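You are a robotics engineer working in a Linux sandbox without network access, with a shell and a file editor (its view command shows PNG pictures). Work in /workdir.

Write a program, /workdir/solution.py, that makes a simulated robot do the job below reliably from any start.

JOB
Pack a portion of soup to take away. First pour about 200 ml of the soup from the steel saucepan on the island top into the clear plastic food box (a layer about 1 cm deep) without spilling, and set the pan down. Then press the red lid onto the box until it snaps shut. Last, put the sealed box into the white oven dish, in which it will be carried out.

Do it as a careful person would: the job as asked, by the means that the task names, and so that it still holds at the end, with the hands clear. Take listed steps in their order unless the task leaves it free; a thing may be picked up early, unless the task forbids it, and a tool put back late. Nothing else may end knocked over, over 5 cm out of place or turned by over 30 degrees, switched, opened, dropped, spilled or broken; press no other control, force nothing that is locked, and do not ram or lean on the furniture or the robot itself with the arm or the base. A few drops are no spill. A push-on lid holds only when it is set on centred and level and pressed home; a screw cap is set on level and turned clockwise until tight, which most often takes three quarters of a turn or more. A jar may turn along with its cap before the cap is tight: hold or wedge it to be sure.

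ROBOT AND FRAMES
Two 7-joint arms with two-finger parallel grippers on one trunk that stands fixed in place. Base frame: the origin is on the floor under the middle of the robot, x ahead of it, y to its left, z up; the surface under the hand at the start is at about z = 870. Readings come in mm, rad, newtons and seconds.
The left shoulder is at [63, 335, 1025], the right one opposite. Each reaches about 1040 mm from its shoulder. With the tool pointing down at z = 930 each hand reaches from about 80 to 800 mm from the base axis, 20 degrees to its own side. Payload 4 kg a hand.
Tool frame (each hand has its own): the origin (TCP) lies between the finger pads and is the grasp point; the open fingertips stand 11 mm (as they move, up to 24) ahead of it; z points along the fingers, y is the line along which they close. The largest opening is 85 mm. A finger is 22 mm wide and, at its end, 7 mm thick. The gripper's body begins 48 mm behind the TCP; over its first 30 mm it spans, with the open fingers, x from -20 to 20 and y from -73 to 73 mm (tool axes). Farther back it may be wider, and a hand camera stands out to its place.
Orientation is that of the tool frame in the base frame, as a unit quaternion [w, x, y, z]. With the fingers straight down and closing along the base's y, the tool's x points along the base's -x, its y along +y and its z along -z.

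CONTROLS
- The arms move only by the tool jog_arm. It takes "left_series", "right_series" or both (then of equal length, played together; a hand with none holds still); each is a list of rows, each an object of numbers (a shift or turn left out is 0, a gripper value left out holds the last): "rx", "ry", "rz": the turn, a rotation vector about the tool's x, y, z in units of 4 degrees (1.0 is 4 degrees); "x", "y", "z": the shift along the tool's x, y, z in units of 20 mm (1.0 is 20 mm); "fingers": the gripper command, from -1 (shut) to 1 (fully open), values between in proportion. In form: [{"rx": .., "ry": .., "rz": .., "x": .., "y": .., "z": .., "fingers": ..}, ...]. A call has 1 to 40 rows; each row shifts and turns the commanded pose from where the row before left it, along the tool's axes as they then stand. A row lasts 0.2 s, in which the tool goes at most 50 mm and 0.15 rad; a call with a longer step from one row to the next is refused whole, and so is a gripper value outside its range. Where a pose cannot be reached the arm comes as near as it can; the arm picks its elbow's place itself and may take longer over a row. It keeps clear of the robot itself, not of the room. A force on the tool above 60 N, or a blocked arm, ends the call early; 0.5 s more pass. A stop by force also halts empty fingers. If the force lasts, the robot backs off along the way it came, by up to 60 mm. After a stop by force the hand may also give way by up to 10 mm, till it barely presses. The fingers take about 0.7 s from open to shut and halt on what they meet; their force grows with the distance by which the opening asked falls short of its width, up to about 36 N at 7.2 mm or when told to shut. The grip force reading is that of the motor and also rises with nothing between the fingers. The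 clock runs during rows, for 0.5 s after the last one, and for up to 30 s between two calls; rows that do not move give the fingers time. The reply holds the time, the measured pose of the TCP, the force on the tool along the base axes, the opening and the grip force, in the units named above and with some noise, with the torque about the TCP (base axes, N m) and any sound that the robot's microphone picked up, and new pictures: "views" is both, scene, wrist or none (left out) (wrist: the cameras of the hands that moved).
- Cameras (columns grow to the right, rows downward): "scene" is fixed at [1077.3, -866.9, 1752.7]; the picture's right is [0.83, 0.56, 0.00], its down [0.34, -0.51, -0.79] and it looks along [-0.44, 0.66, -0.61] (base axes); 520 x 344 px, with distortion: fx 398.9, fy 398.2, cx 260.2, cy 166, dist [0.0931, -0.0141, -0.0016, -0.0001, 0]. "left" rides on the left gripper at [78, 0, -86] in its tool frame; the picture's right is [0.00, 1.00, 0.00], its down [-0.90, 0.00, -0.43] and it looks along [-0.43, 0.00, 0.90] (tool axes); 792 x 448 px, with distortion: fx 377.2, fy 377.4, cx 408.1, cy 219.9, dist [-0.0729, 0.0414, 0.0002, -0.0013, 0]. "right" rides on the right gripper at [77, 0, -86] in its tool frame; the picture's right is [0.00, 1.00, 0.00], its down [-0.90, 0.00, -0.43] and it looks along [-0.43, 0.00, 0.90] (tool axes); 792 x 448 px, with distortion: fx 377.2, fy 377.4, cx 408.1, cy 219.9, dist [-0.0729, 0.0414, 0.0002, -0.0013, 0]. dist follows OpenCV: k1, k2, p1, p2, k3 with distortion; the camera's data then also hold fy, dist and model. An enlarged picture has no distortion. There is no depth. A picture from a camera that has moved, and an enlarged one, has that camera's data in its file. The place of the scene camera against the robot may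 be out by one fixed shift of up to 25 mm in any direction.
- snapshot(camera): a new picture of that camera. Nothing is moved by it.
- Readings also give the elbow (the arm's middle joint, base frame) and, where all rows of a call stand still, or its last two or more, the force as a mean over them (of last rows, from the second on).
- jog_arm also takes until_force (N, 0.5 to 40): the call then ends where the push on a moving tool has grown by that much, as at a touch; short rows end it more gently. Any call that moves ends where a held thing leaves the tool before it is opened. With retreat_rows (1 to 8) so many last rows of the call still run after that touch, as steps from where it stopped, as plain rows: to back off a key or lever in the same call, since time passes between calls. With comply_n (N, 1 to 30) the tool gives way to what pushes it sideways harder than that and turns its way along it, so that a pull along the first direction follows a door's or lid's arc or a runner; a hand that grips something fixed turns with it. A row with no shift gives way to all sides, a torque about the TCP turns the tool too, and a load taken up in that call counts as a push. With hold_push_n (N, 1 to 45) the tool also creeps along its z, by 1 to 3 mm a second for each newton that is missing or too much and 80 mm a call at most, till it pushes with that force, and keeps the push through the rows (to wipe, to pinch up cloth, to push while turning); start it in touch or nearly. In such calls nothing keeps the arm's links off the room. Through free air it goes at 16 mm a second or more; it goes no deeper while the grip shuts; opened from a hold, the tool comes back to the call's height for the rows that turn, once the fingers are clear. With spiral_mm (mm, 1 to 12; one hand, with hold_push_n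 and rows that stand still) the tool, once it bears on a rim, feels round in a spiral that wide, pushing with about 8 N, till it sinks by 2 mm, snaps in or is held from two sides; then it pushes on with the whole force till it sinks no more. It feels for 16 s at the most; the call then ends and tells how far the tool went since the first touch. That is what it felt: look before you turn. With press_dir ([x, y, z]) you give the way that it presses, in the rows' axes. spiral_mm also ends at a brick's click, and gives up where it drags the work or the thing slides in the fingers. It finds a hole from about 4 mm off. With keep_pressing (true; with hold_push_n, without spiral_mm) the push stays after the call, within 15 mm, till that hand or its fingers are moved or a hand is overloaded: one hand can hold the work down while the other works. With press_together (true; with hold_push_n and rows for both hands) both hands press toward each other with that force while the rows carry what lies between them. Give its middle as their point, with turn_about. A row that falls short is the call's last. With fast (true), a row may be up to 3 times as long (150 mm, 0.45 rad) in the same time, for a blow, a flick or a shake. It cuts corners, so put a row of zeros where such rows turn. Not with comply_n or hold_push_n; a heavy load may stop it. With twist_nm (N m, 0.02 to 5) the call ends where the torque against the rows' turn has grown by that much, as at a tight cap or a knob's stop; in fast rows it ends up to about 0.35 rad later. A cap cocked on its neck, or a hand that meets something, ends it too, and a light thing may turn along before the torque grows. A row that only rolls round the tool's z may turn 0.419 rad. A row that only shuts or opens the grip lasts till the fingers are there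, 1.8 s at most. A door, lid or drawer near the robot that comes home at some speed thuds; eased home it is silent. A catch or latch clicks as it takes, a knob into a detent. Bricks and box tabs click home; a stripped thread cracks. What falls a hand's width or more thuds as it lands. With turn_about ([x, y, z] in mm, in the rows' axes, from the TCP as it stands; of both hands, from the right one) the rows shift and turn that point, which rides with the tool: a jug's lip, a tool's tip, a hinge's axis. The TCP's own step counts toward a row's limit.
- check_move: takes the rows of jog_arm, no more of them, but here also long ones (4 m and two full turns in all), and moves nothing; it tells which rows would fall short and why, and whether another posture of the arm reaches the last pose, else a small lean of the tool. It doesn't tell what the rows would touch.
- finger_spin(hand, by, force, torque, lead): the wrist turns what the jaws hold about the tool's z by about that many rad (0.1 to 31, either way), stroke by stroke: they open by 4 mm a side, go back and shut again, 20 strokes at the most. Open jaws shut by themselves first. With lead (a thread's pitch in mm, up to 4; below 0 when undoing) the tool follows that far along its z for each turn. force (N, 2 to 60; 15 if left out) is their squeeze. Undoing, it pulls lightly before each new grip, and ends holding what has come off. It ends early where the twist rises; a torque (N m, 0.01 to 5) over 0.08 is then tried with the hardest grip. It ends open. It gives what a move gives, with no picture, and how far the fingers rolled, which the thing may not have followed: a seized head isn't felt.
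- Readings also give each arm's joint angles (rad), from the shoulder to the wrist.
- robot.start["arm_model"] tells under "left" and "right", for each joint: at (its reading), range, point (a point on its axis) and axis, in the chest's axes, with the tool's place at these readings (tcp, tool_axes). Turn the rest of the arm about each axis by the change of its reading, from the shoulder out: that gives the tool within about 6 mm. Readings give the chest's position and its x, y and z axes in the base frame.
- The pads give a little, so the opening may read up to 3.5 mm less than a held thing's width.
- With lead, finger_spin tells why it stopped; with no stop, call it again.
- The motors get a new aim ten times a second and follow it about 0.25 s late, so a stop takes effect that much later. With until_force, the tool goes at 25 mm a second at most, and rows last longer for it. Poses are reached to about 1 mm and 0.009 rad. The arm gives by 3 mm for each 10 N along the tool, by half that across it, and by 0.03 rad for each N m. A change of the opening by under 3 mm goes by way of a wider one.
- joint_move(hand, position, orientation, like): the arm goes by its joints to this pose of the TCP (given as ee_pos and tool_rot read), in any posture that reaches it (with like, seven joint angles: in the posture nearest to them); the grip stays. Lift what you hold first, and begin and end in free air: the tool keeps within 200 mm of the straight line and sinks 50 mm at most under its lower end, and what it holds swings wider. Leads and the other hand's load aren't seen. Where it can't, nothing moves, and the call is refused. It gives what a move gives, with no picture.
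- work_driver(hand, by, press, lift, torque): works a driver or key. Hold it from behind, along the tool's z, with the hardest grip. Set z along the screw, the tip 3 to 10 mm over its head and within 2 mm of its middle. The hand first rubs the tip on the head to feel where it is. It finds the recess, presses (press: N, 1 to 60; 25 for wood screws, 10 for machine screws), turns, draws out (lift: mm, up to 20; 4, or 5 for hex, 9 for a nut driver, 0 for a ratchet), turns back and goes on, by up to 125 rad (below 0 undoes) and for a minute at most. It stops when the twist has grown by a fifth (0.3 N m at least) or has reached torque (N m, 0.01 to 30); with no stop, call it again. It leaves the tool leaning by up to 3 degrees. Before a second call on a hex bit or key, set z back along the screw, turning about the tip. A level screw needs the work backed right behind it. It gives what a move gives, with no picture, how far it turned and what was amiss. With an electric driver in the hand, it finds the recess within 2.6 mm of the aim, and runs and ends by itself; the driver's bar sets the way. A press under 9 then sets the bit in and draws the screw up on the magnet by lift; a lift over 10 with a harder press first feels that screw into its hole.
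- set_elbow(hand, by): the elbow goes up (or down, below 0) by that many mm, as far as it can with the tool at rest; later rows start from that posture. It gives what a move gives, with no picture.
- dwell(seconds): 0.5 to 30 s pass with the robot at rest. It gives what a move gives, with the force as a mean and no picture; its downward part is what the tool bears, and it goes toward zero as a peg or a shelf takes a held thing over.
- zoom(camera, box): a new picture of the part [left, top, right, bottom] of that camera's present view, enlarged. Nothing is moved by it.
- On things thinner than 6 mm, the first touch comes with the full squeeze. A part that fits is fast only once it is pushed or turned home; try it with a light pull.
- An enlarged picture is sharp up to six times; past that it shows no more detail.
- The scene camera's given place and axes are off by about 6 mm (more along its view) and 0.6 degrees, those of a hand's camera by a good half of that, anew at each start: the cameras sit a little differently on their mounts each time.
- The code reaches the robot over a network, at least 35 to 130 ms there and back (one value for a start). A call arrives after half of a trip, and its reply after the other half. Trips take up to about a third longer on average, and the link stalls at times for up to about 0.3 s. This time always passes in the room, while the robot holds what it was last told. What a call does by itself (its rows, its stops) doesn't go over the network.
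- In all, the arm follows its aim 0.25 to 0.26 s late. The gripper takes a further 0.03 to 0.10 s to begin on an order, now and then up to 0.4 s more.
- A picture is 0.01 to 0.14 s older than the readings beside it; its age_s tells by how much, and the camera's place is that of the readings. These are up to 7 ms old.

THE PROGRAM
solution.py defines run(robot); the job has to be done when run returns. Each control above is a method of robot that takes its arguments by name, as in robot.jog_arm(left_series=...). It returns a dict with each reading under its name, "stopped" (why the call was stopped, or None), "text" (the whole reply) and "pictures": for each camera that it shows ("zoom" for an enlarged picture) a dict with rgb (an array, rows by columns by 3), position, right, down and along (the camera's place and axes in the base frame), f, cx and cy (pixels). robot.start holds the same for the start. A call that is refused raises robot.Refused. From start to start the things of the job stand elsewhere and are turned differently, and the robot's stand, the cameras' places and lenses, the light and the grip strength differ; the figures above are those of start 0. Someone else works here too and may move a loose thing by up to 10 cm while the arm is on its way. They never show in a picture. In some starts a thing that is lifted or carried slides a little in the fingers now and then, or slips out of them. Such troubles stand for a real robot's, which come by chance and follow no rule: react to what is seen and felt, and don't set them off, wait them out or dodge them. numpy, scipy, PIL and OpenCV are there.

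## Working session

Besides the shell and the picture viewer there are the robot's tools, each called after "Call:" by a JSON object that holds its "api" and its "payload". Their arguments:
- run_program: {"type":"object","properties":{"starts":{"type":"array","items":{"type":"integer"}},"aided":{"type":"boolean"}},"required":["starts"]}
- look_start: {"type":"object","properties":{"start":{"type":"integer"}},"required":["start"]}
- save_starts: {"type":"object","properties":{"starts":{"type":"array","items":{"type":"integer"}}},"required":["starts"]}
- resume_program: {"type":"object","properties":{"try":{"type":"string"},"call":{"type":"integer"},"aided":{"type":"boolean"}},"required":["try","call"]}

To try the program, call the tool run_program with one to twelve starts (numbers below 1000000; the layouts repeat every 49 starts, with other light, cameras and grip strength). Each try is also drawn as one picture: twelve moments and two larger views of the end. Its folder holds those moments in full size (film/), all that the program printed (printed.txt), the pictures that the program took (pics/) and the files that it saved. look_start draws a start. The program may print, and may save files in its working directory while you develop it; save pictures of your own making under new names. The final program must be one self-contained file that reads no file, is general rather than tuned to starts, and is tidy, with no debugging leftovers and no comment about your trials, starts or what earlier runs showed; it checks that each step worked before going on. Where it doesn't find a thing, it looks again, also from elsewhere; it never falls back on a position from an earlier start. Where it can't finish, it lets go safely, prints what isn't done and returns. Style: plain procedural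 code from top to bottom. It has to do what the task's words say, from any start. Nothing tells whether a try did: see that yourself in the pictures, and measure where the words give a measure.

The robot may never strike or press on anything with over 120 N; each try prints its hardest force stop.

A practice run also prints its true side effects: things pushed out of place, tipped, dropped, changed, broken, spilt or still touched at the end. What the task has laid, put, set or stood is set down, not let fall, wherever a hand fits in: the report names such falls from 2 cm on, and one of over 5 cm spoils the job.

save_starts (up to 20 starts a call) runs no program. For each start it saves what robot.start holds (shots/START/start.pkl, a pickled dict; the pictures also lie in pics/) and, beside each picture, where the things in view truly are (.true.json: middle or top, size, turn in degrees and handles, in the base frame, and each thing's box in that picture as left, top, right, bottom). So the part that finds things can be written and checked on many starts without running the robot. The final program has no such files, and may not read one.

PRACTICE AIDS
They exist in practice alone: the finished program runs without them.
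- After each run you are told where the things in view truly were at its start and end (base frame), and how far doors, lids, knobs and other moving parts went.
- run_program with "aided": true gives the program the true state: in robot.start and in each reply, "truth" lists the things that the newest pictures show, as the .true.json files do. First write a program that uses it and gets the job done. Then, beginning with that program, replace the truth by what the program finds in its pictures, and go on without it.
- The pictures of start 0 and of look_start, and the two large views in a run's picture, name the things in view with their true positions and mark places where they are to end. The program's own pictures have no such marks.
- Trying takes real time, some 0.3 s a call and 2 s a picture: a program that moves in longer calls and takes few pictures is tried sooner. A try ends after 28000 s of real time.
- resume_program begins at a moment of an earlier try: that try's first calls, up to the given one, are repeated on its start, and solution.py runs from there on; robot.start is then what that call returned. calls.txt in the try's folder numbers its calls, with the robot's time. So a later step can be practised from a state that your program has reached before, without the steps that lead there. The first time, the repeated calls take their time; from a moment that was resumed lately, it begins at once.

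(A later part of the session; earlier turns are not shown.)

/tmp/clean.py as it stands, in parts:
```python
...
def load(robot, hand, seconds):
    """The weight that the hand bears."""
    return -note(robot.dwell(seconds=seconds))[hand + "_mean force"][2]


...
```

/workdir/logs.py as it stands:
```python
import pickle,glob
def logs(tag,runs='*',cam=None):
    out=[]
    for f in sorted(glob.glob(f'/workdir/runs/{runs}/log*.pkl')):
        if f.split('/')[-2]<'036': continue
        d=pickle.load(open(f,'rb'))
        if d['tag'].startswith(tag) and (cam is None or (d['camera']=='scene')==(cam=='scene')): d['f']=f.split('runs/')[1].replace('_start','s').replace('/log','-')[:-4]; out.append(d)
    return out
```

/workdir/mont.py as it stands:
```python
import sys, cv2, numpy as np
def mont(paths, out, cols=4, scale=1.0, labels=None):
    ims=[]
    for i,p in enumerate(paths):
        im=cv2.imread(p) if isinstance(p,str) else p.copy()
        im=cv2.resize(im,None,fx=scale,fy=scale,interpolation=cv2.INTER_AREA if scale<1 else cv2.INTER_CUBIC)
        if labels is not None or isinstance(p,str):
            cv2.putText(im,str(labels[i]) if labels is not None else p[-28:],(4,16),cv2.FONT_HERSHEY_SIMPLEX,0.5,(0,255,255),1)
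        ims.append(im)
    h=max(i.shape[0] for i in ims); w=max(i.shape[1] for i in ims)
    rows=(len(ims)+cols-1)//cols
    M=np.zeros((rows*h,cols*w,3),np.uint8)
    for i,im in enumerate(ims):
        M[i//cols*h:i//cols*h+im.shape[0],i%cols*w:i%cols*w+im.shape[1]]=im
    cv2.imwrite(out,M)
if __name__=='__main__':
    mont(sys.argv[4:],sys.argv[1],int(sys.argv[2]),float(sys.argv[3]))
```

Call:
{"api": "run_program", "payload": {"starts": [21,4,2,11,15,32,35,28], "aided": true}}

```text
start 21: the program ran to its end; ended at 502 s after 236 calls; force stops 0; side effects: none; picture: runs/050_start21/film.png
truly, at the start (base frame, mm): saucepan middle [570.0, -653.0, 919.0], turned -154.0 degrees; food box middle [741.0, -214.0, 900.0], turned -180.0 degrees; oven dish middle [726.0, 125.0, 900.0], turned 83.0 degrees; lid middle [440.0, 270.0, 883.0], turned 180.0 degrees
truly, at the end (base frame, mm): saucepan middle [576.0, -648.0, 919.0], turned -154.0 degrees; food box middle [657.0, 136.0, 945.0], turned -139.0 degrees; oven dish middle [725.0, 125.0, 900.0], turned 83.0 degrees
1 926.2]
411s     cand lid s 0.34 q 0.27 [768.4  85.  923.3]
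420s   view right az 0 station (65, 580) cost 0.15
425s   view right az 0 station (80, 400) cost 0.00
425s     cand lid s 0.53 q 0.30 [ 646.2 -604.3  888.3]
425s     cand lid s 0.52 q 0.25 [ 646.4 -620.   881.4]
425s     cand lid s 0.52 q 0.30 [ 660.  -600.1  886.6]
425s     cand lid s 0.39 q 0.22 [ 671.5 -590.3  931.8]
425s     cand lid s 0.38 q 0.24 [ 660.1 -601.6  932.4]
425s     cand lid s 0.38 q 0.20 [ 627.9 -636.1  930.5]
433s   view left az 0 station (65, 580) cost 0.15
438s   view left az 0 station (65, 400) cost 0.15
438s     cand lid s 0.47 q 0.43 [827.6  48.4 878. ]
438s     cand lid s 0.43 q 0.39 [822.8  76.5 887. ]
438s     cand lid s 0.61 q 0.44 [807.2  71.8 918. ]
438s     cand lid s 0.33 q 0.29 [773.4  82.4 925.8]
448s   view right az 0 station (65, 580) cost 0.15
456s   view left az 0 station (80, 400) cost 0.00
456s     cand lid s 0.48 q 0.37 [819.6  77.8 867.7]
456s     cand lid s 0.45 q 0.39 [808.8  54.1 876.8]
456s     cand lid s 0.36 q 0.34 [734.2 174.7 865. ]
456s     cand lid s 0.54 q 0.46 [793.2  72.7 928.1]
456s     cand lid s 0.45 q 0.42 [786.9  83.4 929.6]
456s     cand lid s 0.41 q 0.38 [783.   70.8 932.1]
460s   view left az 0 station (65, 580) cost 0.15
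464s   view left az 0 station (80, 400) cost 0.00
464s     cand lid s 0.47 q 0.36 [841.9  60.8 875.4]
464s     cand lid s 0.45 q 0.45 [835.   35.7 869.8]
464s     cand lid s 0.43 q 0.48 [822.4  32.3 871.3]
464s     cand lid s 0.58 q 0.52 [806.7  72.1 926.9]
464s     cand lid s 0.37 q 0.34 [724.5 158.5 917.8]
469s   view left az 0 station (65, 400) cost 0.15
469s     cand lid s 0.47 q 0.44 [833.1  47.  875.4]
469s     cand lid s 0.47 q 0.47 [819.2  41.2 871.7]
469s     cand lid s 0.43 q 0.42 [838.3  75.5 873.6]
469s     cand lid s 0.64 q 0.51 [798.8  69.9 928.1]
469s     cand lid s 0.34 q 0.24 [766.9  83.1 923.3]
478s   view right az 0 station (65, 580) cost 0.15
481s   view right az 0 station (80, 400) cost 0.00
481s     cand lid s 0.52 q 0.28 [ 653.6 -617.   892.8]
481s     cand lid s 0.52 q 0.31 [ 663.9 -603.   893. ]
481s     cand lid s 0.39 q 0.23 [ 673.  -597.   915.9]
481s     cand lid s 0.39 q 0.27 [ 654.7 -614.8  904.9]
481s     cand lid s 0.36 q 0.22 [ 671.3 -617.4  932.2]
490s   view left az 0 station (65, 580) cost 0.15
495s refused right it found no way there; nothing moved
498s   view right az 30 station (50, 580) cost 0.34
Not done: putting the box into the dish (the lid was not found).
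cpu 25.33328621

start 4: the program ran to its end; ended at 331 s after 148 calls; force stops 0; side effects: none; picture: runs/050_start4/film.png
truly, at the start (base frame, mm): saucepan middle [612.0, -237.0, 919.0], turned 94.0 degrees; food box middle [351.0, -111.0, 900.0], turned -100.0 degrees; oven dish middle [821.0, 216.0, 900.0], turned 65.0 degrees; lid middle [340.0, 270.0, 883.0], turned 180.0 degrees
truly, at the end (base frame, mm): saucepan middle [617.0, -241.0, 919.0], turned 93.0 degrees; food box middle [826.0, 209.0, 906.0], turned 64.0 degrees; oven dish middle [821.0, 216.0, 900.0], turned 65.0 degrees
0.10 [806.7 221.1 870. ]
225s     cand dish s 0.37 q 0.22 [842.4 161.4 870. ]
225s found dish [823.2 213.  870. ] 65 #22 err [-1.8 -3.3  0. ] rot [0.  0.  0.3]
225s arrange box [0. 0.] twist 60
225s slide lid right grasp 2
236s     measured lid q 0.83
236s   measure lid #23 err [ 3.5  2.4 -2.5] rot [-0.  -0.4 -0.2]
242s pinch at 1.7
249s slid w 12.0 F [1.2, -0.3, 4.1] None
258s   view right az 0 station (80, 400) cost 0.00
258s     cand lid s 0.64 q 0.58 [391.2 -99.1 875.6]
258s     cand lid s 0.63 q 0.58 [360.8 -72.6 878.1]
258s     cand lid s 0.54 q 0.63 [371.7 -91.5 908. ]
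258s     cand lid s 0.91 q 0.83 [369.  -91.2 920.8]
258s found lid [369.  -91.2 920.8] 138 #24 err [ 1.6 -4.9  0.3] rot [ 0.4  0.9 -0.8]
266s   view left az 0 station (80, 400) cost 0.00
266s     cand dish s 0.83 q 0.48 [823.2 213.3 870. ]
266s     cand dish s 0.37 q 0.03 [757.1 220.2 870. ]
266s     cand dish s 0.37 q 0.05 [730.5 225.9 870. ]
266s found dish [823.2 213.3 870. ] 65 #25 err [-1.5 -3.1  0. ] rot [0.  0.  0.3]
266s pack plan left goal [ 0. -2.] 0 [-0.1  0.8 -0.6  1.1 -0.6  1.6  0.4]
271s     measured lid q 0.79
271s   measure lid #26 err [ 0.  -7.6  0.5] rot [-0.9 -0.9  1.2]
273s     measured lid q 0.71
273s   measure lid #27 err [-0.3 -7.   1.1] rot [-0.2 -0.5  1.6]
280s clamped 20.4
287s     held lid q 0.64
287s    hold lid change [ 3.7 -2.   1.2] [ 0.4 -0.7  1.2] #28 err [ 2.  -1.9  2.4] rot [-17.9  -0.6   1.8]
287s box weight 3.75 w 20.4 [0.22, -0.18, 0.03] sag [ 0.4 -0.7  1.2]
298s     held lid q 0.65
298s    hold lid change [ 0.4 -2.2 -0.9] [0.5 0.4 0.1] #29 err [ 2.8 -4.3  2.8] rot [-18.   -0.1   1.6]
298s carried True None w 19.9 [0.08, 0.3, -0.01]
305s box touched at 16.5 [ 5.4 -0.1 -0.3] [-0.4, 0.0, -3.2] [0.14, 0.22, 0.0]
309s hand on rim
313s released F [2.7, -0.6, 3.5] None
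325s   view left az 0 station (80, 400) cost 0.00
325s     cand lid s 0.63 q 0.60 [846.7 223.6 879.8]
325s     cand lid s 0.62 q 0.58 [827.6 185.5 880.9]
325s     cand lid s 0.58 q 0.43 [855.8 209.6 875.2]
325s     cand lid s 0.89 q 0.86 [828.4 206.6 926.2]
325s found lid [828.4 206.6 926.2] 64 #30 err [-1.1 -3.2 -0.3] rot [-0.7  0.5 -0.5]
327s   view left az 0 station (80, 400) cost 0.00
327s     cand dish s 0.86 q 0.56 [823.3 212.8 870. ]
327s     cand dish s 0.55 q 0.31 [842.1 253.7 870. ]
327s     cand dish s 0.49 q 0.32 [801.7 165.8 870. ]
327s found dish [823.3 212.8 870. ] 65 #31 err [-1.9 -3.4  0. ] rot [0.  0.  0.3]
327s in dish [-3.5 -7.3 56.2] [-0.7  0.5 -1.8]
cpu 11.717658018

start 2: the program ran to its end; ended at 324 s after 143 calls; force stops 0; side effects: none; picture: runs/050_start2/film.png
truly, at the start (base frame, mm): saucepan middle [397.0, -564.0, 919.0], turned 178.0 degrees; food box middle [353.0, -113.0, 900.0], turned -174.0 degrees; oven dish middle [750.0, 97.0, 900.0], turned -11.0 degrees; lid middle [340.0, 270.0, 883.0], turned 180.0 degrees
truly, at the end (base frame, mm): saucepan middle [463.0, -645.0, 919.0], turned -101.0 degrees; food box middle [742.0, 97.0, 906.0], turned 170.0 degrees; oven dish middle [748.0, 89.0, 900.0], turned -11.0 degrees
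 102.6 870. ]
213s     cand dish s 0.38 q 0.14 [721.2  63.5 870. ]
213s found dish [746.6  97.7 870. ] 169 #21 err [ 3.4 -0.1  0. ] rot [ 0.   0.  -0.2]
213s arrange box [0. 0.] twist 30
213s slide lid left grasp 1
220s     measured lid q 0.85
220s   measure lid #22 err [-1.8 -0.7  2.8] rot [0.3 0.7 0.2]
227s pinch at -4.0
234s slid w 11.8 F [0.2, 1.4, 4.3] None
249s   view right az 0 station (80, 400) cost 0.00
249s     cand lid s 0.63 q 0.59 [ 396.1 -108.3  872.1]
249s     cand lid s 0.63 q 0.59 [ 359.7 -131.9  873.4]
249s     cand lid s 0.56 q 0.46 [ 371.9 -132.   887.2]
249s     cand lid s 0.90 q 0.85 [ 369.4 -125.   919.9]
249s found lid [ 369.4 -125.   919.9] 33 #23 err [ 2.3 -2.7 -0.6] rot [-0.9  0.2  0.2]
258s   view left az 0 station (80, 400) cost 0.00
258s     cand dish s 0.84 q 0.48 [746.7  98.  870. ]
258s     cand dish s 0.73 q 0.28 [721.7 102.8 870. ]
258s     cand dish s 0.36 q 0.05 [750.4  43.5 870. ]
258s found dish [746.7  98.  870. ] 169 #24 err [ 3.5 -0.3  0. ] rot [ 0.   0.  -0.2]
258s pack plan right goal [ 0. -2.] -0 [-0.6  0.8 -0.7  1.4 -0.5  1.8  0.6]
268s     measured lid q 0.77
268s   measure lid #25 err [ 0.2 -2.  -2.7] rot [ 0.5 -0.6  0.5]
270s     measured lid q 0.67
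270s   measure lid #26 err [ 2.  -2.8 -3.6] rot [ 0.4  0.1 -0.6]
277s clamped 20.5
284s     held lid q 0.63
284s    hold lid change [-2.8 -1.9 -2.6] [ 0.2  0.1 -0.9] #27 err [-0.5 -3.8 -2. ] rot [-18.5   0.3  -0.9]
284s box weight 3.77 w 20.5 [-0.28, -0.15, 0.0] sag [ 0.2  0.1 -0.9]
292s     held lid q 0.66
292s    hold lid change [-0.2 -1.4 -0.7] [ 0.   0.1 -0. ] #28 err [-0.2 -5.3 -2.5] rot [-18.1   0.1  -1.1]
292s carried True None w 20.5 [-0.3, 0.07, 0.02]
300s box touched at 11.6 [6.1 0.4 0.1] [0.9, 0.4, -3.3] [-0.23, 0.05, 0.02]
307s released F [1.8, 7.0, 4.1] None
318s   view left az 0 station (80, 400) cost 0.00
318s     cand lid s 0.63 q 0.61 [769.   91.6 883.4]
318s     cand lid s 0.61 q 0.58 [726.9  98.9 884.8]
318s     cand lid s 0.55 q 0.41 [731.8  80.6 861.5]
318s     cand lid s 0.89 q 0.85 [740.   98.3 928.4]
318s found lid [740.   98.3 928.4] 170 #29 err [ 2.2 -1.   1.9] rot [-0.  -0.3 -0.3]
320s   view left az 0 station (80, 400) cost 0.00
320s     cand dish s 0.85 q 0.52 [744.4  90.4 870. ]
320s     cand dish s 0.72 q 0.39 [741.7  91.  870. ]
320s     cand dish s 0.53 q 0.39 [788.   82.1 870. ]
320s found dish [744.4  90.4 870. ] 169 #30 err [ 3.8 -0.7  0. ] rot [0.  0.  0.1]
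320s in dish [ 5.8 -6.9 58.4] [-0.  -0.3  0.6]
cpu 11.772917082000001

start 11: the program ran to its end; ended at 338 s after 157 calls; force stops 0; side effects: none; picture: runs/050_start11/film.png
truly, at the start (base frame, mm): saucepan middle [500.0, -500.0, 919.0], turned -62.0 degrees; food box middle [458.0, -122.0, 900.0], turned 76.0 degrees; oven dish middle [883.0, -16.0, 900.0], turned -133.0 degrees; lid middle [390.0, 270.0, 883.0], turned 180.0 degrees
truly, at the end (base frame, mm): saucepan middle [452.0, -496.0, 919.0], turned -96.0 degrees; food box middle [900.0, -13.0, 906.0], turned 45.0 degrees; oven dish middle [883.0, -16.0, 900.0], turned -133.0 degrees
.9 870. ]
241s     cand dish s 0.43 q 0.13 [ 997.6 -185.7  870. ]
241s found dish [887.7 -13.6 870. ] 46 #24 err [ 4.9 -1.8  0. ] rot [ 0.   0.  -0.7]
241s arrange box [0. 0.] twist -75
241s slide lid right grasp 2
247s     measured lid q 0.83
247s   measure lid #25 err [ 2.9  0.5 -1.4] rot [ 0.3 -0.  -0.6]
254s pinch at -0.0
260s slid w 12.1 F [1.4, -0.4, 4.1] None
267s   view right az 0 station (80, 400) cost 0.00
267s     cand lid s 0.64 q 0.58 [ 473.1 -125.2  876.3]
267s     cand lid s 0.62 q 0.56 [ 430.2 -125.   876.7]
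267s     cand lid s 0.44 q 0.54 [ 468.3 -125.1  881.2]
267s     cand lid s 0.90 q 0.82 [ 443.6 -129.1  921.8]
267s found lid [ 443.6 -129.1  921.8] 0 #26 err [ 3.6  0.9 -0.7] rot [ 0.1 -0.2  0. ]
271s   view right az 0 station (65, 400) cost 0.15
271s     cand dish s 0.86 q 0.44 [886.9 -14.5 870. ]
271s     cand dish s 0.66 q 0.29 [868.3 -34.  870. ]
271s     cand dish s 0.52 q 0.21 [844.3 -59.  870. ]
271s found dish [886.9 -14.5 870. ] 46 #27 err [ 3.8 -1.8  0. ] rot [ 0.   0.  -0.7]
271s pack plan left goal [ 0. -2.] -0 [-0.1  0.4 -0.4  1.9 -1.2  1.   0.6]
281s     measured lid q 0.84
281s   measure lid #28 err [0.9 6.1 0.9] rot [-0.2  0.2 -0.4]
283s     measured lid q 0.76
283s   measure lid #29 err [-0.3  5.3  1.2] rot [ 0.3 -0.3  2.4]
290s clamped 20.3
297s     held lid q 0.71
297s    hold lid change [2.2 0.1 4.4] [-3.5 -0.   0. ] #30 err [-1.2 -0.3  1.2] rot [-21.5  -0.2   0.6]
297s box weight 3.54 w 20.3 [0.26, 0.0, -0.03] sag [-3.5 -0.   0. ]
306s     held lid q 0.64
306s    hold lid change [-9.  -0.9 -1.5] [-0.5  0.2  0.3] #31 err [-9.9 -1.   0.6] rot [-18.4   0.2   0.6]
306s carried True None w 20.3 [0.12, 0.23, 0.02]
314s box touched at 18.0 [ 5.5 -0.1 -0.1] [0.5, -0.3, -2.3] [0.07, 0.09, -0.01]
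321s released F [2.6, -3.7, 3.6] None
331s   view right az 0 station (65, 400) cost 0.15
331s     cand lid s 0.63 q 0.60 [945.   14.7 885.5]
331s     cand lid s 0.63 q 0.58 [911.6 -18.3 888.5]
331s     cand lid s 0.60 q 0.45 [953.3  -1.1 875.8]
331s     cand lid s 0.90 q 0.85 [904.8 -11.7 929.4]
331s found lid [904.8 -11.7 929.4] 45 #32 err [ 4.3 -2.5  0.9] rot [-0.4  0.4 -0. ]
334s   view right az 0 station (65, 400) cost 0.15
334s     cand dish s 0.88 q 0.45 [887.9 -13.8 870. ]
334s     cand dish s 0.76 q 0.35 [868.7 -33.8 870. ]
334s     cand dish s 0.56 q 0.24 [931.8  31.9 870. ]
334s found dish [887.9 -13.8 870. ] 46 #33 err [ 4.9 -2.1  0. ] rot [ 0.   0.  -0.8]
334s in dish [ 13.2 -10.7  59.4] [-0.4  0.4 -1.2]
cpu 12.167347218

start 15: the program ran to its end; ended at 391 s after 219 calls; force stops 0; side effects: none; picture: runs/050_start15/film.png
truly, at the start (base frame, mm): saucepan middle [463.0, -551.0, 919.0], turned -98.0 degrees; food box middle [430.0, -104.0, 900.0], turned 113.0 degrees; oven dish middle [898.0, 113.0, 900.0], turned 149.0 degrees; lid middle [390.0, 220.0, 883.0], turned 180.0 degrees
truly, at the end (base frame, mm): saucepan middle [441.0, -534.0, 919.0], turned -118.0 degrees; food box middle [442.0, -109.0, 900.0], turned 113.0 degrees; oven dish middle [898.0, 113.0, 900.0], turned 149.0 degrees
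rot [-4.2  3.7  0.9]
251s press from 966.0
259s pressed to 964.8 F [-5.2, -3.1, 37.4]
260s lid plan right [ 0.5  0.4 -0.   1.1  0.1  1.6 -0.1]
266s     measured lid q 0.68
266s   measure lid #24 err [  7.2   2.8 -11.3] rot [ 5.5 -5.2  0.8]
268s     measured lid q 0.68
268s   measure lid #25 err [  8.5   4.9 -10.7] rot [ 4.7 -4.3 -0.2]
273s pinch at 9.7
281s   view right az 0 station (80, 400) cost 0.00
281s     cand lid s 0.62 q 0.59 [443.5 -93.3 872.3]
281s     cand lid s 0.62 q 0.58 [480.8 -77.1 868.8]
281s     cand lid s 0.61 q 0.48 [466.9 -89.7 888.3]
281s     cand lid s 0.88 q 0.84 [453.9 -88.4 916.6]
281s found lid [453.9 -88.4 916.6] 23 #26 err [  3.   -2.7 -11.9] rot [-3.3  4.2  0.8]
290s press from 966.2
297s pressed to 965.3 F [-4.6, -2.0, 35.2]
299s lid plan right [ 0.4  0.4  0.   1.1  0.1  1.7 -0. ]
304s     measured lid q 0.70
304s   measure lid #27 err [  6.4   3.9 -10.5] rot [ 3.8 -4.8  0.3]
306s     measured lid q 0.71
306s   measure lid #28 err [  9.6   3.9 -10.1] rot [ 4.2 -2.8 -1.3]
311s pinch at 8.2
319s   view right az 0 station (80, 400) cost 0.00
319s     cand lid s 0.62 q 0.58 [489.5 -85.6 872.3]
319s     cand lid s 0.62 q 0.59 [ 449.2 -100.2  872.2]
319s     cand lid s 0.52 q 0.42 [474.8 -98.1 890. ]
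319s     cand lid s 0.89 q 0.84 [460.6 -96.7 917.8]
319s found lid [460.6 -96.7 917.8] 20 #29 err [  3.2  -1.8 -12.7] rot [0.6 0.  0.8]
329s press from 967.5
337s pressed to 966.8 F [-7.8, -5.3, 39.4]
338s lid plan right [ 0.3  0.3 -0.1  1.2  0.   1.6 -0. ]
343s     measured lid q 0.80
343s   measure lid #30 err [  5.2   2.6 -11.1] rot [-1.4 -0.1  1.2]
345s     measured lid q 0.77
345s   measure lid #31 err [  8.5   2.9 -12.7] rot [-1.8  0.8  0.2]
349s pinch at 13.9
355s   view right az 0 station (80, 400) cost 0.00
355s     cand lid s 0.63 q 0.58 [489.6 -84.2 872. ]
355s     cand lid s 0.62 q 0.59 [449.3 -98.7 873.1]
355s     cand lid s 0.51 q 0.43 [480.7 -95.6 883.6]
355s     cand lid s 0.89 q 0.84 [461.2 -96.  918.3]
355s found lid [461.2 -96.  918.3] 20 #32 err [  3.   -1.  -12.2] rot [-0.2 -0.1  0.7]
364s press from 967.4
372s pressed to 966.8 F [-6.7, -4.1, 38.1]
373s lid plan right [ 0.3  0.3 -0.1  1.2  0.   1.6 -0. ]
378s     measured lid q 0.81
378s   measure lid #33 err [  5.3   3.4 -11.5] rot [-1.3 -0.5  1.1]
380s     measured lid q 0.78
380s   measure lid #34 err [  8.3   3.3 -11.9] rot [-1.2  0.8  0.7]
385s pinch at 12.7
Not done: sealing the box, putting the box into the dish (the lid did not snap shut).
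cpu 14.331312551

start 32: the program ran to its end; ended at 539 s after 249 calls; force stops 0; side effects: none; picture: runs/050_start32/film.png
truly, at the start (base frame, mm): saucepan middle [638.0, -328.0, 919.0], turned 3.0 degrees; food box middle [559.0, -45.0, 900.0], turned 112.0 degrees; oven dish middle [960.0, 250.0, 900.0], turned -172.0 degrees; lid middle [440.0, 270.0, 883.0], turned 180.0 degrees
truly, at the end (base frame, mm): saucepan middle [567.0, -399.0, 919.0], turned -79.0 degrees; food box middle [997.0, 247.0, 906.0], turned -80.0 degrees; oven dish middle [960.0, 250.0, 900.0], turned -172.0 degrees
. ]
425s     cand dish s 0.58 q 0.21 [924.8 244.1 870. ]
425s found dish [961.2 249.3 870. ] 8 #41 err [ 1.  -0.9  0. ] rot [0.  0.  0.2]
425s arrange box [0. 0.] twist 60
425s slide lid right grasp 1
436s     measured lid q 0.84
436s   measure lid #42 err [-0.   4.8 -1.6] rot [ 0.7 -0.7  0.3]
443s pinch at -0.6
450s slid w 12.0 F [-1.7, -0.1, 6.4] None
462s   view right az 0 station (80, 400) cost 0.00
462s     cand lid s 0.63 q 0.58 [562.7 -37.3 874.6]
462s     cand lid s 0.61 q 0.56 [520.5 -32.  875.2]
462s     cand lid s 0.31 q 0.44 [ 577.6 -360.5  876.8]
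462s     cand lid s 0.88 q 0.82 [534.1 -39.3 921.3]
462s found lid [534.1 -39.3 921.3] 173 #43 err [ 2.7 -6.4 -1.2] rot [ 0.2  0.1 -0.3]
471s   view left az 0 station (65, 400) cost 0.15
471s     cand dish s 0.79 q 0.45 [961.4 249.1 870. ]
471s     cand dish s 0.59 q 0.23 [936.4 245.5 870. ]
471s     cand dish s 0.56 q 0.09 [1004.8  263.7  870. ]
471s found dish [961.4 249.1 870. ] 8 #44 err [ 1.3 -1.1  0. ] rot [0.  0.  0.2]
471s pack plan left goal [30. -0.] 90 [ 0.1  0.6  0.2  1.4  2.  -1.6  0.6]
482s     measured lid q 0.83
482s   measure lid #45 err [-0.  -6.  -2.4] rot [-0.4  0.1 -0.3]
484s     measured lid q 0.78
484s   measure lid #46 err [ 1.6 -6.3 -1.8] rot [-0.   0.3 -1.1]
491s clamped 20.4
498s     held lid q 0.62
498s    hold lid change [ 1.7 -2.5  1.5] [-0.6  1.1 -0.9] #47 err [ 2.7 -2.6  1. ] rot [-19.   1.  -1.]
498s box weight 3.77 w 20.4 [0.33, -0.05, -0.02] sag [-0.6  1.1 -0.9]
509s     held lid q 0.55
509s    hold lid change [ 6.1 -1.2 -1.3] [-0.3  0.1 -0.6] #48 err [ 8.5 -3.7  1.1] rot [-18.3   0.6  -1.4]
509s carried True None w 20.4 [-0.05, 0.29, -0.01]
516s box touched at 17.8 [ 5.4 -0.2  0.2] [-0.5, 0.0, -2.8] [-0.07, 0.25, 0.02]
524s released F [4.7, 1.4, 5.7] None
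532s   view left az 0 station (65, 400) cost 0.15
532s     cand lid s 0.65 q 0.51 [1029.9  258.4  879.3]
532s     cand lid s 0.64 q 0.50 [1033.2  230.9  883. ]
532s     cand lid s 0.60 q 0.56 [1019.3  265.3  883.7]
532s     cand lid s 0.89 q 0.86 [1000.7  247.   927.1]
532s found lid [1000.7  247.   927.1] 100 #49 err [-0.7 -3.6 -1.4] rot [ 0.3 -0.1 -0.1]
534s   view left az 0 station (65, 400) cost 0.15
534s     cand dish s 0.85 q 0.51 [961.5 248.6 870. ]
534s     cand dish s 0.50 q 0.19 [1033.1  189.9  870. ]
534s     cand dish s 0.49 q 0.11 [1043.   298.6  870. ]
534s found dish [961.5 248.6 870. ] 8 #50 err [ 1.3 -1.6  0. ] rot [0.  0.  0.1]
534s in dish [38.6 -7.1 57.1] [ 0.4  0.2 91.8]
cpu 19.144497209999997

start 35: the program ran to its end; ended at 368 s after 171 calls; force stops 0; side effects: none; picture: runs/050_start35/film.png
truly, at the start (base frame, mm): saucepan middle [605.0, -429.0, 919.0], turned -178.0 degrees; food box middle [609.0, -60.0, 900.0], turned 100.0 degrees; oven dish middle [957.0, -94.0, 900.0], turned 166.0 degrees; lid middle [440.0, 220.0, 883.0], turned 180.0 degrees
truly, at the end (base frame, mm): saucepan middle [640.0, -491.0, 919.0], turned -127.0 degrees; food box middle [989.0, -109.0, 906.0], turned 77.0 degrees; oven dish middle [957.0, -94.0, 900.0], turned 166.0 degrees
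.59 q 0.08 [ 927.3 -117.6  870. ]
261s     cand dish s 0.58 q 0.12 [933. -94. 870.]
261s found dish [ 957.2 -100.1  870. ] 166 #28 err [-1.7  5.9  0. ] rot [ 0.   0.  -0.4]
261s arrange box [0. 0.] twist 75
261s slide lid right grasp 1
268s     measured lid q 0.86
268s   measure lid #29 err [-1.1 -4.  -1.3] rot [-0.  -0.8  0. ]
275s pinch at 0.4
281s slid w 12.2 F [-0.6, -0.5, 6.1] None
294s   view right az 0 station (80, 400) cost 0.00
294s     cand lid s 0.63 q 0.57 [569.  -73.1 871.1]
294s     cand lid s 0.62 q 0.56 [526.7 -70.  871.9]
294s     cand lid s 0.90 q 0.82 [540.  -74.8 917.6]
294s found lid [540.  -74.8 917.6] 176 #30 err [-2.3  3.7 -2.9] rot [ 0.4 -0.1 -0. ]
298s   view right az 0 station (65, 400) cost 0.15
298s     cand dish s 0.79 q 0.28 [ 957. -100.  870.]
298s     cand dish s 0.59 q 0.12 [932.4 -93.6 870. ]
298s     cand dish s 0.58 q 0.07 [ 919.9 -115.7  870. ]
298s found dish [ 957. -100.  870.] 166 #31 err [-1.5  5.8  0. ] rot [ 0.   0.  -0.4]
298s pack plan right goal [-30.   0.] -90 [-0.3  0.5 -0.   1.6  2.1 -1.5 -2.5]
310s     measured lid q 0.80
310s   measure lid #32 err [ 0.6 -1.5 -4.1] rot [ 0.7  0.5 -0.2]
312s     measured lid q 0.73
312s   measure lid #33 err [ 2.4 -2.  -4.7] rot [ 0.7  0.4 -2.1]
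319s clamped 19.8
326s     held lid q 0.65
326s    hold lid change [-3.4 -1.1 -4.6] [ 1.1  0.7 -1.1] #34 err [-0.4 -3.1 -3.4] rot [-17.1   0.5  -1.6]
326s box weight 3.72 w 19.8 [-0.27, 0.08, 0.01] sag [ 1.1  0.7 -1.1]
337s     held lid q 0.60
337s    hold lid change [ 1.2 -0.9 -0.2] [-0.6 -0.6  0.2] #35 err [ 1.6 -3.9 -3.5] rot [-18.6  -0.4  -0.5]
337s carried True None w 19.8 [0.08, 0.31, -0.01]
345s box touched at 11.3 [ 5.8 -0.  -0.2] [-0.4, 0.1, -3.1] [0.07, 0.26, -0.03]
352s released F [2.7, -0.8, 4.3] None
361s   view right az 0 station (65, 400) cost 0.15
361s     cand lid s 0.64 q 0.54 [1009.3 -118.6  900.3]
361s     cand lid s 0.63 q 0.51 [1021.2  -98.   883.3]
361s     cand lid s 0.62 q 0.55 [1018.4  -87.4  877.6]
361s     cand lid s 0.90 q 0.85 [ 991.9 -113.   922.8]
361s found lid [ 991.9 -113.   922.8] 76 #36 err [-3.2 -3.7 -3.7] rot [-0.2  0.5 -0.6]
364s   view right az 0 station (65, 400) cost 0.15
364s     cand dish s 0.83 q 0.36 [957.4 -99.1 870. ]
364s     cand dish s 0.57 q 0.13 [1040.7 -132.9  870. ]
364s     cand dish s 0.50 q 0.13 [1017.3 -154.   870. ]
364s found dish [957.4 -99.1 870. ] 166 #37 err [-1.6  4.9  0. ] rot [0.  0.  0.2]
364s in dish [-36.9   5.2  52.8] [  0.2   0.5 -89.8]
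cpu 15.558387140999999

start 28: the program ran to its end; ended at 524 s after 247 calls; force stops 0; side effects: none; picture: runs/050_start28/film.png
truly, at the start (base frame, mm): saucepan middle [514.0, -247.0, 919.0], turned 31.0 degrees; food box middle [532.0, 49.0, 900.0], turned -57.0 degrees; oven dish middle [955.0, 66.0, 900.0], turned -139.0 degrees; lid middle [390.0, 270.0, 883.0], turned 180.0 degrees
truly, at the end (base frame, mm): saucepan middle [381.0, -256.0, 919.0], turned 145.0 degrees; food box middle [957.0, 58.0, 906.0], turned 39.0 degrees; oven dish middle [955.0, 66.0, 900.0], turned -139.0 degrees
 47.3 870. ]
435s     cand dish s 0.57 q 0.07 [917.9  68.8 870. ]
435s found dish [955.8  63.7 870. ] 40 #41 err [-0.9 -2.3  0. ] rot [ 0.   0.  -0.9]
435s arrange box [0. 0.] twist 45
435s slide lid left grasp 0
442s     measured lid q 0.83
442s   measure lid #42 err [-1.4 -0.   0.3] rot [ 0.2  0.6 -0.4]
448s pinch at -1.3
455s slid w 12.1 F [-2.4, 0.4, 5.6] None
462s   view left az 0 station (80, 400) cost 0.00
462s     cand lid s 0.63 q 0.59 [559.   14.4 875.1]
462s     cand lid s 0.62 q 0.56 [517.3  24.1 876.1]
462s     cand lid s 0.50 q 0.42 [555.4  26.6 868.5]
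462s     cand lid s 0.89 q 0.83 [530.4  24.5 921.2]
462s found lid [530.4  24.5 921.2] 167 #43 err [-0.9  2.4  0.7] rot [-0.1 -0.1 -0.3]
466s   view left az 0 station (65, 400) cost 0.15
466s     cand dish s 0.88 q 0.46 [955.7  63.5 870. ]
466s     cand dish s 0.69 q 0.28 [936.3  47.2 870. ]
466s     cand dish s 0.58 q 0.06 [919.4  65.3 870. ]
466s found dish [955.7  63.5 870. ] 40 #44 err [-1.1 -2.3  0. ] rot [ 0.   0.  -0.9]
466s pack plan left goal [ 0. -2.] 0 [-0.2  0.7 -0.1  1.3 -0.9  1.6  0.5]
472s     measured lid q 0.85
472s   measure lid #45 err [ 0.6 -3.3  0.8] rot [-0.3 -0.6  0.7]
474s     measured lid q 0.75
474s   measure lid #46 err [-1.4 -4.   0.6] rot [-0.5 -0.7  1.8]
481s clamped 20.6
488s     held lid q 0.69
488s    hold lid change [ 4.2 -1.2  0.2] [-0.  -0.4  0.9] #47 err [ 2.4 -1.8  0.9] rot [-18.6  -0.4   1.9]
488s box weight 3.62 w 20.0 [0.29, -0.07, 0.01] sag [-0.  -0.4  0.9]
495s     held lid q 0.69
495s    hold lid change [-0.2 -0.6 -0.9] [ 0.2  0.2 -0.2] #48 err [ 1.4 -1.8  1.4] rot [-17.6   0.3   1. ]
495s carried True None w 20.0 [0.26, 0.18, -0.01]
503s box touched at 13.8 [ 5.6 -0.5  0.3] [0.3, 0.3, -2.4] [0.17, 0.09, 0.02]
506s hand on rim
510s released F [0.9, -2.8, 2.4] None
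517s   view left az 0 station (65, 400) cost 0.15
517s     cand lid s 0.62 q 0.57 [997.3  62.9 882. ]
517s     cand lid s 0.61 q 0.55 [962.7  35.4 883.7]
517s     cand lid s 0.60 q 0.50 [984.8  64.9 876.1]
517s     cand lid s 0.91 q 0.86 [958.9  55.9 926.7]
517s found lid [958.9  55.9 926.7] 38 #49 err [ 0.1 -2.8  0.2] rot [-0.2 -0.1 -0.6]
520s   view left az 0 station (65, 400) cost 0.15
520s     cand dish s 0.89 q 0.47 [956.   63.4 870. ]
520s     cand dish s 0.72 q 0.31 [936.6  46.9 870. ]
520s     cand dish s 0.60 q 0.27 [992.7  93.9 870. ]
520s found dish [956.   63.4 870. ] 40 #50 err [-1.  -2.6  0. ] rot [ 0.   0.  -0.8]
520s in dish [-2.6 -7.5 56.7] [-0.2 -0.1 -1.8]
cpu 20.070092137
```

```bash
cd /workdir
f(){ grep -v "cand \|view \|measured\|held lid q\|tilt " runs/050_start$1/printed.txt | cut -c1-165; }; f 21 | sed -n '/pack plan/,$p' | head -14; echo; f 15 | sed -n '/lid plan/,$p' | head -16; echo;  f 32 | sed -n '/lid plan/,/snap/p'; echo; f 28 | sed -n '1,/snap/p' | grep -v "found\|measure "
```

```text
271s pack plan left goal [-30.  -2.] 0 [-0.1  0.7 -1.1  1.7 -0.3  0.  -0.6]
278s   measure lid #28 err [-0.2 -2.7 -4.5] rot [ 0.3 -0.2 -0.2]
280s   measure lid #29 err [-1.3 -4.7 -4.2] rot [ 0.9 -0.   1.3]
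287s clamped 20.0
294s    hold lid change [0. 0. 0.] [0. 0. 0.] #30 err [-5.   8.6 38.9] rot [-18.3   0.    0.2]
294s box weight 2.82 w 16.7 [0.27, 0.12, 0.0] sag [0. 0. 0.]
304s released F [-0.3, -0.4, 0.4] None
316s found lid [ 616.1 -255.8  915.8] 26 #31 err [ 3.8  5.1 -4.7] rot [0.8 0.7 0.4]
325s found dish [729.6 129.1 870. ] 83 #32 err [ 4.5 -3.   0. ] rot [0.  0.  0.2]
325s pack plan left goal [-30.  -2.] 0 [-0.1  0.7 -1.   1.7 -0.8  0.  -0.2]
333s   measure lid #33 err [-0.4 -1.4 -3.5] rot [ 0.8 -0.5  0.5]
335s   measure lid #34 err [-1.7 -3.2 -4.2] rot [ 0.4 -0.5  1.5]
342s clamped 20.3
349s    hold lid change [ 4.2 -1.  -8.7] [ 5.  -0.4  1.4] #35 err [ 0.4 -1.3 -2.8] rot [-12.9   0.1   1.6]

137s lid plan right [ 0.8  0.7 -0.3  0.9  0.2  1.6 -1.1]
145s   measure lid #15 err [ 4.1  4.5 -3.8] rot [3.5 2.5 0.3]
147s   measure lid #16 err [ 4.3  4.1 -9. ] rot [1.5 0.9 0.6]
152s pinch at 6.9
166s   measure box #17 err [-13.2   6.6   0. ] rot [  0.   0. -89.]
171s    hold lid change [-4.8 -2.5  1.9] [-1.4 -1.8  0.4] #18 err [ 0.2 -1.6  1. ] rot [3.  5.5 0.6]
179s lid height 59.2 tcp 965.6
201s found lid [448.6 -72.6 916.8] 22 #21 err [  2.2  -1.5 -10.7] rot [-6.1  4.4  0.8]
210s press from 965.4
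218s pressed to 964.4 F [-4.5, -2.8, 38.2]
220s lid plan left [ 0.5  0.4 -0.3  1.2  0.   1.5  2. ]
231s   measure lid #22 err [-12.3  -7.8 -16.6] rot [ -5.1  -0.7 -89.4]
242s found lid [447.3 -75.1 915.8] 23 #23 err [  2.6  -2.3 -11.7] rot [-4.2  3.7  0.9]
251s press from 966.0
259s pressed to 964.8 F [-5.2, -3.1, 37.4]
260s lid plan right [ 0.5  0.4 -0.   1.1  0.1  1.6 -0.1]

181s lid plan left [ 0.5  0.2  0.2  1.6 -0.   1.3 -0.3]
192s   measure lid #18 err [-0.7  0.4 -1.8] rot [ 0.8 -0.3 -0. ]
194s   measure lid #19 err [-1.   0.  -1.7] rot [ 0.6 -0.3 -0.1]
200s pinch at 0.5
211s found lid [444.2 260.2 874. ] -1 #20 err [ 1.7 -0.8 -0.6] rot [0.6 1.  0.1]
220s found box [556.2 -39.1 870. ] 112 #21 err [6.5 0.3 0. ] rot [0.  0.  0.1]
220s lid plan left [ 0.6  0.2  0.2  1.6 -0.   1.3 -0.3]
231s   measure lid #22 err [-0.5  0.2 -2.4] rot [-0.1 -0.6  0.4]
233s   measure lid #23 err [-0.7  0.  -2.5] rot [ 0.1 -0.6  0.4]
239s pinch at 1.5
252s   measure box #24 err [-3.4 -3.5  0. ] rot [  0.    0.  -89.4]
258s    hold lid change [-5.9  4.5  1.9] [-1.6  1.8  0.2] #25 err [-6.5  5.3  3.2] rot [3.1 8.5 0.1]
265s lid height 60.8 tcp 967.8
268s   measure box #26 err [-3.4  5.4  0. ] rot [  0.    0.  -89.4]
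271s    hold lid change [ 2.5  0.  -3. ] [2.2 0.4 3.3] #27 err [-4.5  5.5 -0.4] rot [7.1 7.4 2.7]
279s lid height 60.4 tcp 967.6
282s   measure box #28 err [-6.  -6.4  0. ] rot [ 0.   0.  -0.1]
287s    hold lid change [-4.4 -5.9 -4.9] [ 3.5 -1.9 -3.8] #29 err [-8.3 -2.1  2.7] rot [ 8.1  3.3 -1. ]
292s lid height 117.9 tcp 1025.2
293s   measure box #30 err [-5.6 -6.7  0. ] rot [0.  0.  0.5]
294s    hold lid change [-0.4 -0.2 -0.5] [ 0.2 -0.   0.1] #31 err [-8.2 -2.9  2.1] rot [ 0.7 -0.2 -0.5]
298s lid height 93.2 tcp 1000.5
330s found lid [512.4  -8.9 928.5] 121 #34 err [ 6.1 -1.8  0. ] rot [-4.   4.8 -0.2]
340s press from 966.5
349s pressed to 965.1 F [-3.2, -2.5, 31.3]
350s lid plan right [ 0.7  0.3  0.   1.2  0.1  1.5 -1.7]
358s   measure lid #35 err [-0.9 -6.4  1.1] rot [-4.6  5.8  0.7]
360s   measure lid #36 err [-0.7 -5.8  0.8] rot [-5.   5.9  0. ]
366s pinch at -0.2
375s   measure box #37 err [-2.6  0.5  0. ] rot [0. 0. 0.]
378s    hold lid change [-3.   1.3 -0.8] [ 0.5 -0.9 -0.4] #38 err [-3.9  1.3  1.1] rot [ 4.8  6.5 -0.6]
386s lid height 52.4 tcp 959.2
402s HEARD snap

24s plan left heading 45 pan yaw -35 swivel 0 [ 0.8  0.6 -0.9  1.3  1.   1.2 -1.2]
61s twist pan by 60
61s slide pan right grasp 14
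77s pinch at -10.3
84s slid w 8.9 F [1.9, 1.3, 1.7] None
103s plan left heading 48 pan yaw -92 swivel 0 [ 0.3  0.6 -0.7  1.2  0.1  1.   0.7]
115s pan touched at -0.1
146s plan left heading 26 pan yaw -94 swivel 60.0 [ 0.3  0.7 -0.8  1.1  0.2  1.1  0.7]
160s pan touched at 0.1
170s   pan w 20.4 g 27.5 of 28.0 F [0.2, 0.0, -13.0] None
176s   pan w 20.4 g 27.9 of 28.0 F [-0.6, 0.6, -12.8] None
184s   pan w 20.4 g 27.8 of 28.0 F [-0.4, 0.5, -11.4] None
184s #23 err [-0.9  0.3 -0.5] rot [-0.3  1.   0.1] clearance 104
218s   pan w 20.4 g 28.0 of 28.0 F [-0.5, 0.1, -8.8] None
223s dosed 2.08 #24 err [-0.9 -0.7  0.1] rot [-0.1  0.8 -0.4] clearance 98
230s   pan w 20.4 g 27.8 of 28.0 F [1.2, 0.1, -9.9] None
241s pan low, load 10.3; down 925.4 [0.8, 0.2, -2.9]
262s lid plan left [-0.2  0.  -0.1  1.8 -0.   1.3  0.1]
276s pinch at -1.7
344s press from 966.4
352s pressed to 965.6 F [-4.1, 1.5, 32.0]
354s lid plan right [ 0.4  0.5 -0.5  1.1  0.2  1.5  1.3]
372s pinch at 0.7
385s    hold lid change [-3.8  1.9 -0. ] [-0.   0.2 -0.2] #38 err [-3.6  2.6  1. ] rot [ 4.1  7.8 -0.3]
393s lid height 52.5 tcp 959.2
411s press from 959.1
414s HEARD snap
```

```bash
cd /workdir; f(){ grep -v "cand \|tilt " runs/050_start$1/printed.txt | cut -c1-165; }; f 21 | sed -n '/^349s/,$p' | head -12; echo; f 28 | sed -n '/^24s plan/,/^61s/p;/^103s plan/,/^146s/p;/^262s lid/,/^344s/p'; echo; f 32 | sed -n '/^200s/,/^211s/p'; awk '$0~/ (11[5-9]|12[0-9]|27[6-9]|28[0-9]|29[0-9]|30[0-9]|31[0-9])\.[0-9]/' runs/050_start28/calls.txt | cut -c1-200 | head -50; head -3 runs/050_start28/calls.txt | cut -c1-200
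```

```text
349s     held lid q 0.73
349s    hold lid change [ 4.2 -1.  -8.7] [ 5.  -0.4  1.4] #35 err [ 0.4 -1.3 -2.8] rot [-12.9   0.1   1.6]
349s box weight 3.64 w 20.2 [0.25, 0.16, 0.01] sag [ 5.  -0.4  1.4]
356s HEARD pop
372s   view right az 0 station (80, 400) cost 0.00
381s   view right az 0 station (80, 400) cost 0.00
391s   view left az 0 station (80, 400) cost 0.00
399s   view right az 0 station (65, 580) cost 0.15
407s   view left az 0 station (65, 400) cost 0.15
411s   view left az 0 station (80, 400) cost 0.00
420s   view right az 0 station (65, 580) cost 0.15
425s   view right az 0 station (80, 400) cost 0.00

24s plan left heading 45 pan yaw -35 swivel 0 [ 0.8  0.6 -0.9  1.3  1.   1.2 -1.2]
31s     measured pan q 0.61
31s   measure pan #6 err [ 1.2 -0.  -0.5] rot [  0.    0.  107.3]
33s     measured pan q 0.71
33s   measure pan #7 err [ 1.4 -0.9 -0.5] rot [  0.    0.  102.3]
53s   view right az 0 station (80, 400) cost 0.00
53s found pan [ 442.8 -291.8  870. ] -150 #8 err [ 1.1  1.7 -0.5] rot [ 0.   0.  -0.6]
61s   view left az 0 station (80, 400) cost 0.00
103s plan left heading 48 pan yaw -92 swivel 0 [ 0.3  0.6 -0.7  1.2  0.1  1.   0.7]
109s     measured pan q 0.68
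109s   measure pan #14 err [-0.3 -0.9 -0.5] rot [ 0.   0.  -1.6]
111s     measured pan q 0.78
111s   measure pan #15 err [-1.2 -0.7 -0.5] rot [ 0.   0.  -1.2]
115s pan touched at -0.1
124s   pan w 0.1 g 26.4 of 27.3 F [0.6, 0.4, -0.1] stopped in row 16 (left hand): the held thing left the tool; the commanded pose is now the measured one
138s   view right az 0 station (80, 400) cost 0.00
138s found pan [ 445.3 -307.8  870. ] -94 #16 err [ 1.   0.1 -0.5] rot [ 0.   0.  -0.2]
146s   view left az 0 station (80, 400) cost 0.00
262s lid plan left [-0.2  0.  -0.1  1.8 -0.   1.3  0.1]
269s     measured lid q 0.84
269s   measure lid #28 err [-0.  -1.6  0.8] rot [-1.2  0.6 -1. ]
271s     measured lid q 0.81
271s   measure lid #29 err [-0.7 -0.8  1.7] rot [-0.6  0.3 -1.1]
276s pinch at -1.7
294s   view right az 25 station (45, 460) cost 0.04
294s     measured box q 0.32
294s   measure box #30 err [-0.6 -4.   0. ] rot [0.  0.  0.2]
316s   view left az 0 station (80, 400) cost 0.00
325s   view right az 0 station (80, 400) cost 0.00
334s   view left az 0 station (80, 400) cost 0.00
334s found lid [521.5  31.4 929.6] 123 #34 err [-2.1 -0.3  0.1] rot [-4.2 -2.8 -0.9]
344s press from 966.4

200s pinch at 0.5
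211s   view left az 0 station (80, 400) cost 0.00
59 116.0 s jog_arm
60 119.2 s jog_arm
61 120.4 s jog_arm
62 124.5 s jog_arm
63 125.9 s jog_arm
64 127.1 s jog_arm
65 128.4 s jog_arm
128 276.5 s jog_arm
129 277.7 s jog_arm
130 283.1 s jog_arm
131 284.0 s jog_arm
132 294.4 s joint_move
133 294.5 s zoom
134 296.8 s jog_arm
135 297.8 s jog_arm
136 299.0 s jog_arm
137 299.8 s jog_arm
138 310.2 s joint_move
139 311.5 s jog_arm
140 315.8 s joint_move
141 315.9 s snapshot
1 5.7 s joint_move
2 10.9 s joint_move
3 11.0 s snapshot
```

View /workdir/runs/050_start28/film.png

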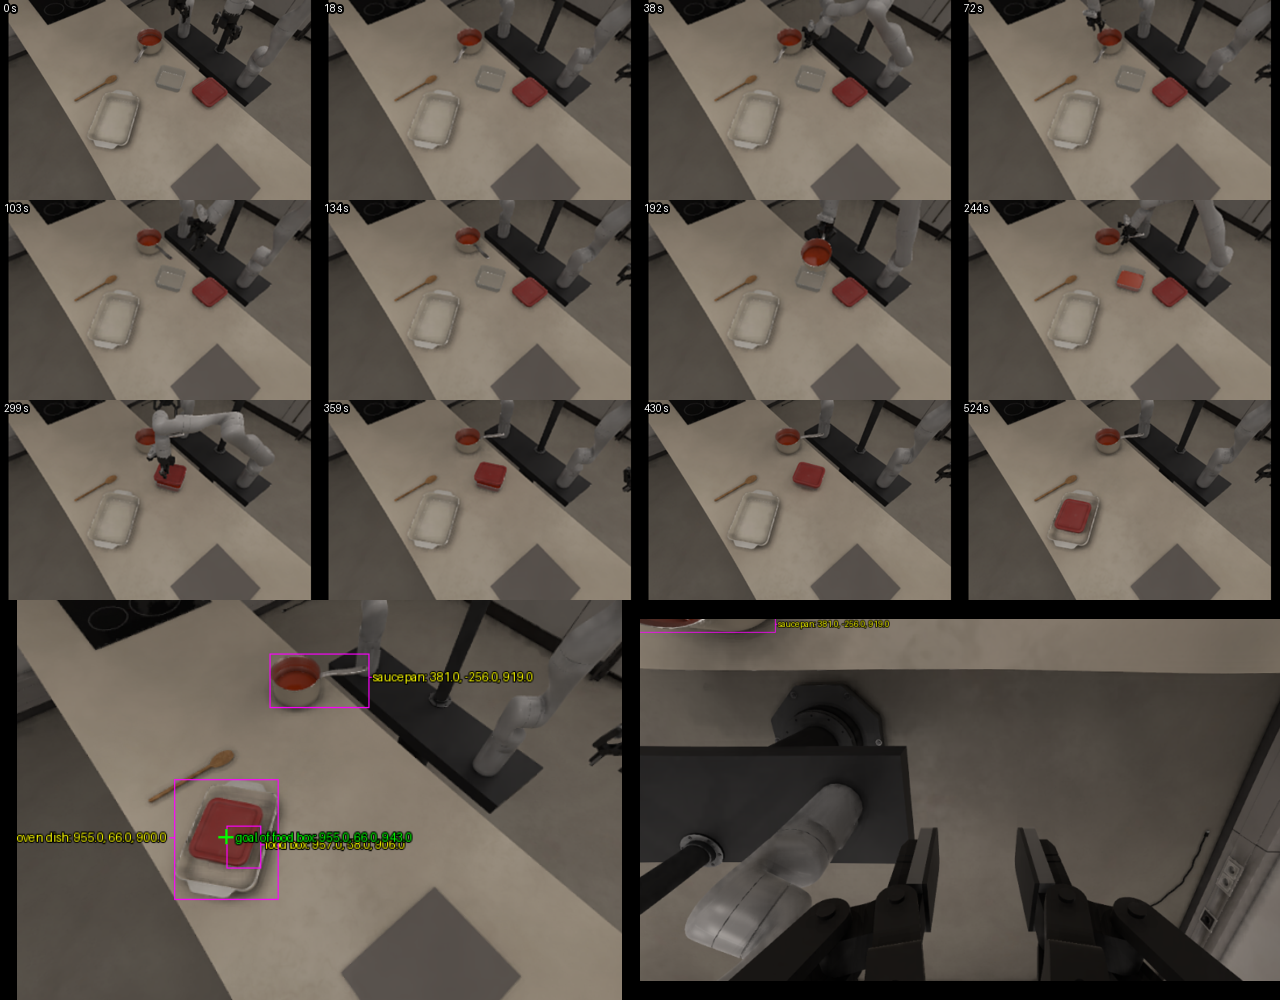

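```bash
cd /workdir; export MALLOC_TRIM_THRESHOLD_=1000000000 MALLOC_MMAP_THRESHOLD_=1000000000 OMP_NUM_THREADS=1 OPENBLAS_NUM_THREADS=1; head -12 runs/050_start28/printed.txt | cut -c1-130; python3 - <<'E'
exec(open('vdev.py').read())
ims=[]
for r,k in (('28',2),('28',8),('15',17),('32',24),('15',16),('21',30)):
    d=pickle.load(open(f'runs/050_start{r}/log{k:03d}.pkl','rb')); ims.append(cv2.resize(d['pic']['rgb'],(660,374)))
cv2.imwrite('view/a.png',np.vstack([np.hstack(ims[:3]),np.hstack(ims[3:])])[...,::-1])
E
```

```text
15s   view right az 0 station (80, 400) cost 0.00
15s     cand pan s 0.88 q 0.60 [ 442.5 -292.1  870. ]
15s found pan [ 442.5 -292.1  870. ] -35 #2 err [ 1.5  1.8 -0.5] rot [  0.    0.  114.5]
24s   view left az 0 station (80, 400) cost 0.00
24s     cand box s 0.85 q 0.50 [532.7  46.1 870. ]
24s     cand box s 0.55 q 0.09 [494.6  35.5 870. ]
24s     cand box s 0.55 q 0.20 [518.7  50.3 870. ]
24s found box [532.7  46.1 870. ] 123 #4 err [-2.8  1.   0. ] rot [ 0.   0.  -0.2]
24s plan left heading 45 pan yaw -35 swivel 0 [ 0.8  0.6 -0.9  1.3  1.   1.2 -1.2]
31s     measured pan q 0.61
31s   measure pan #6 err [ 1.2 -0.  -0.5] rot [  0.    0.  107.3]
33s     measured pan q 0.71
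```

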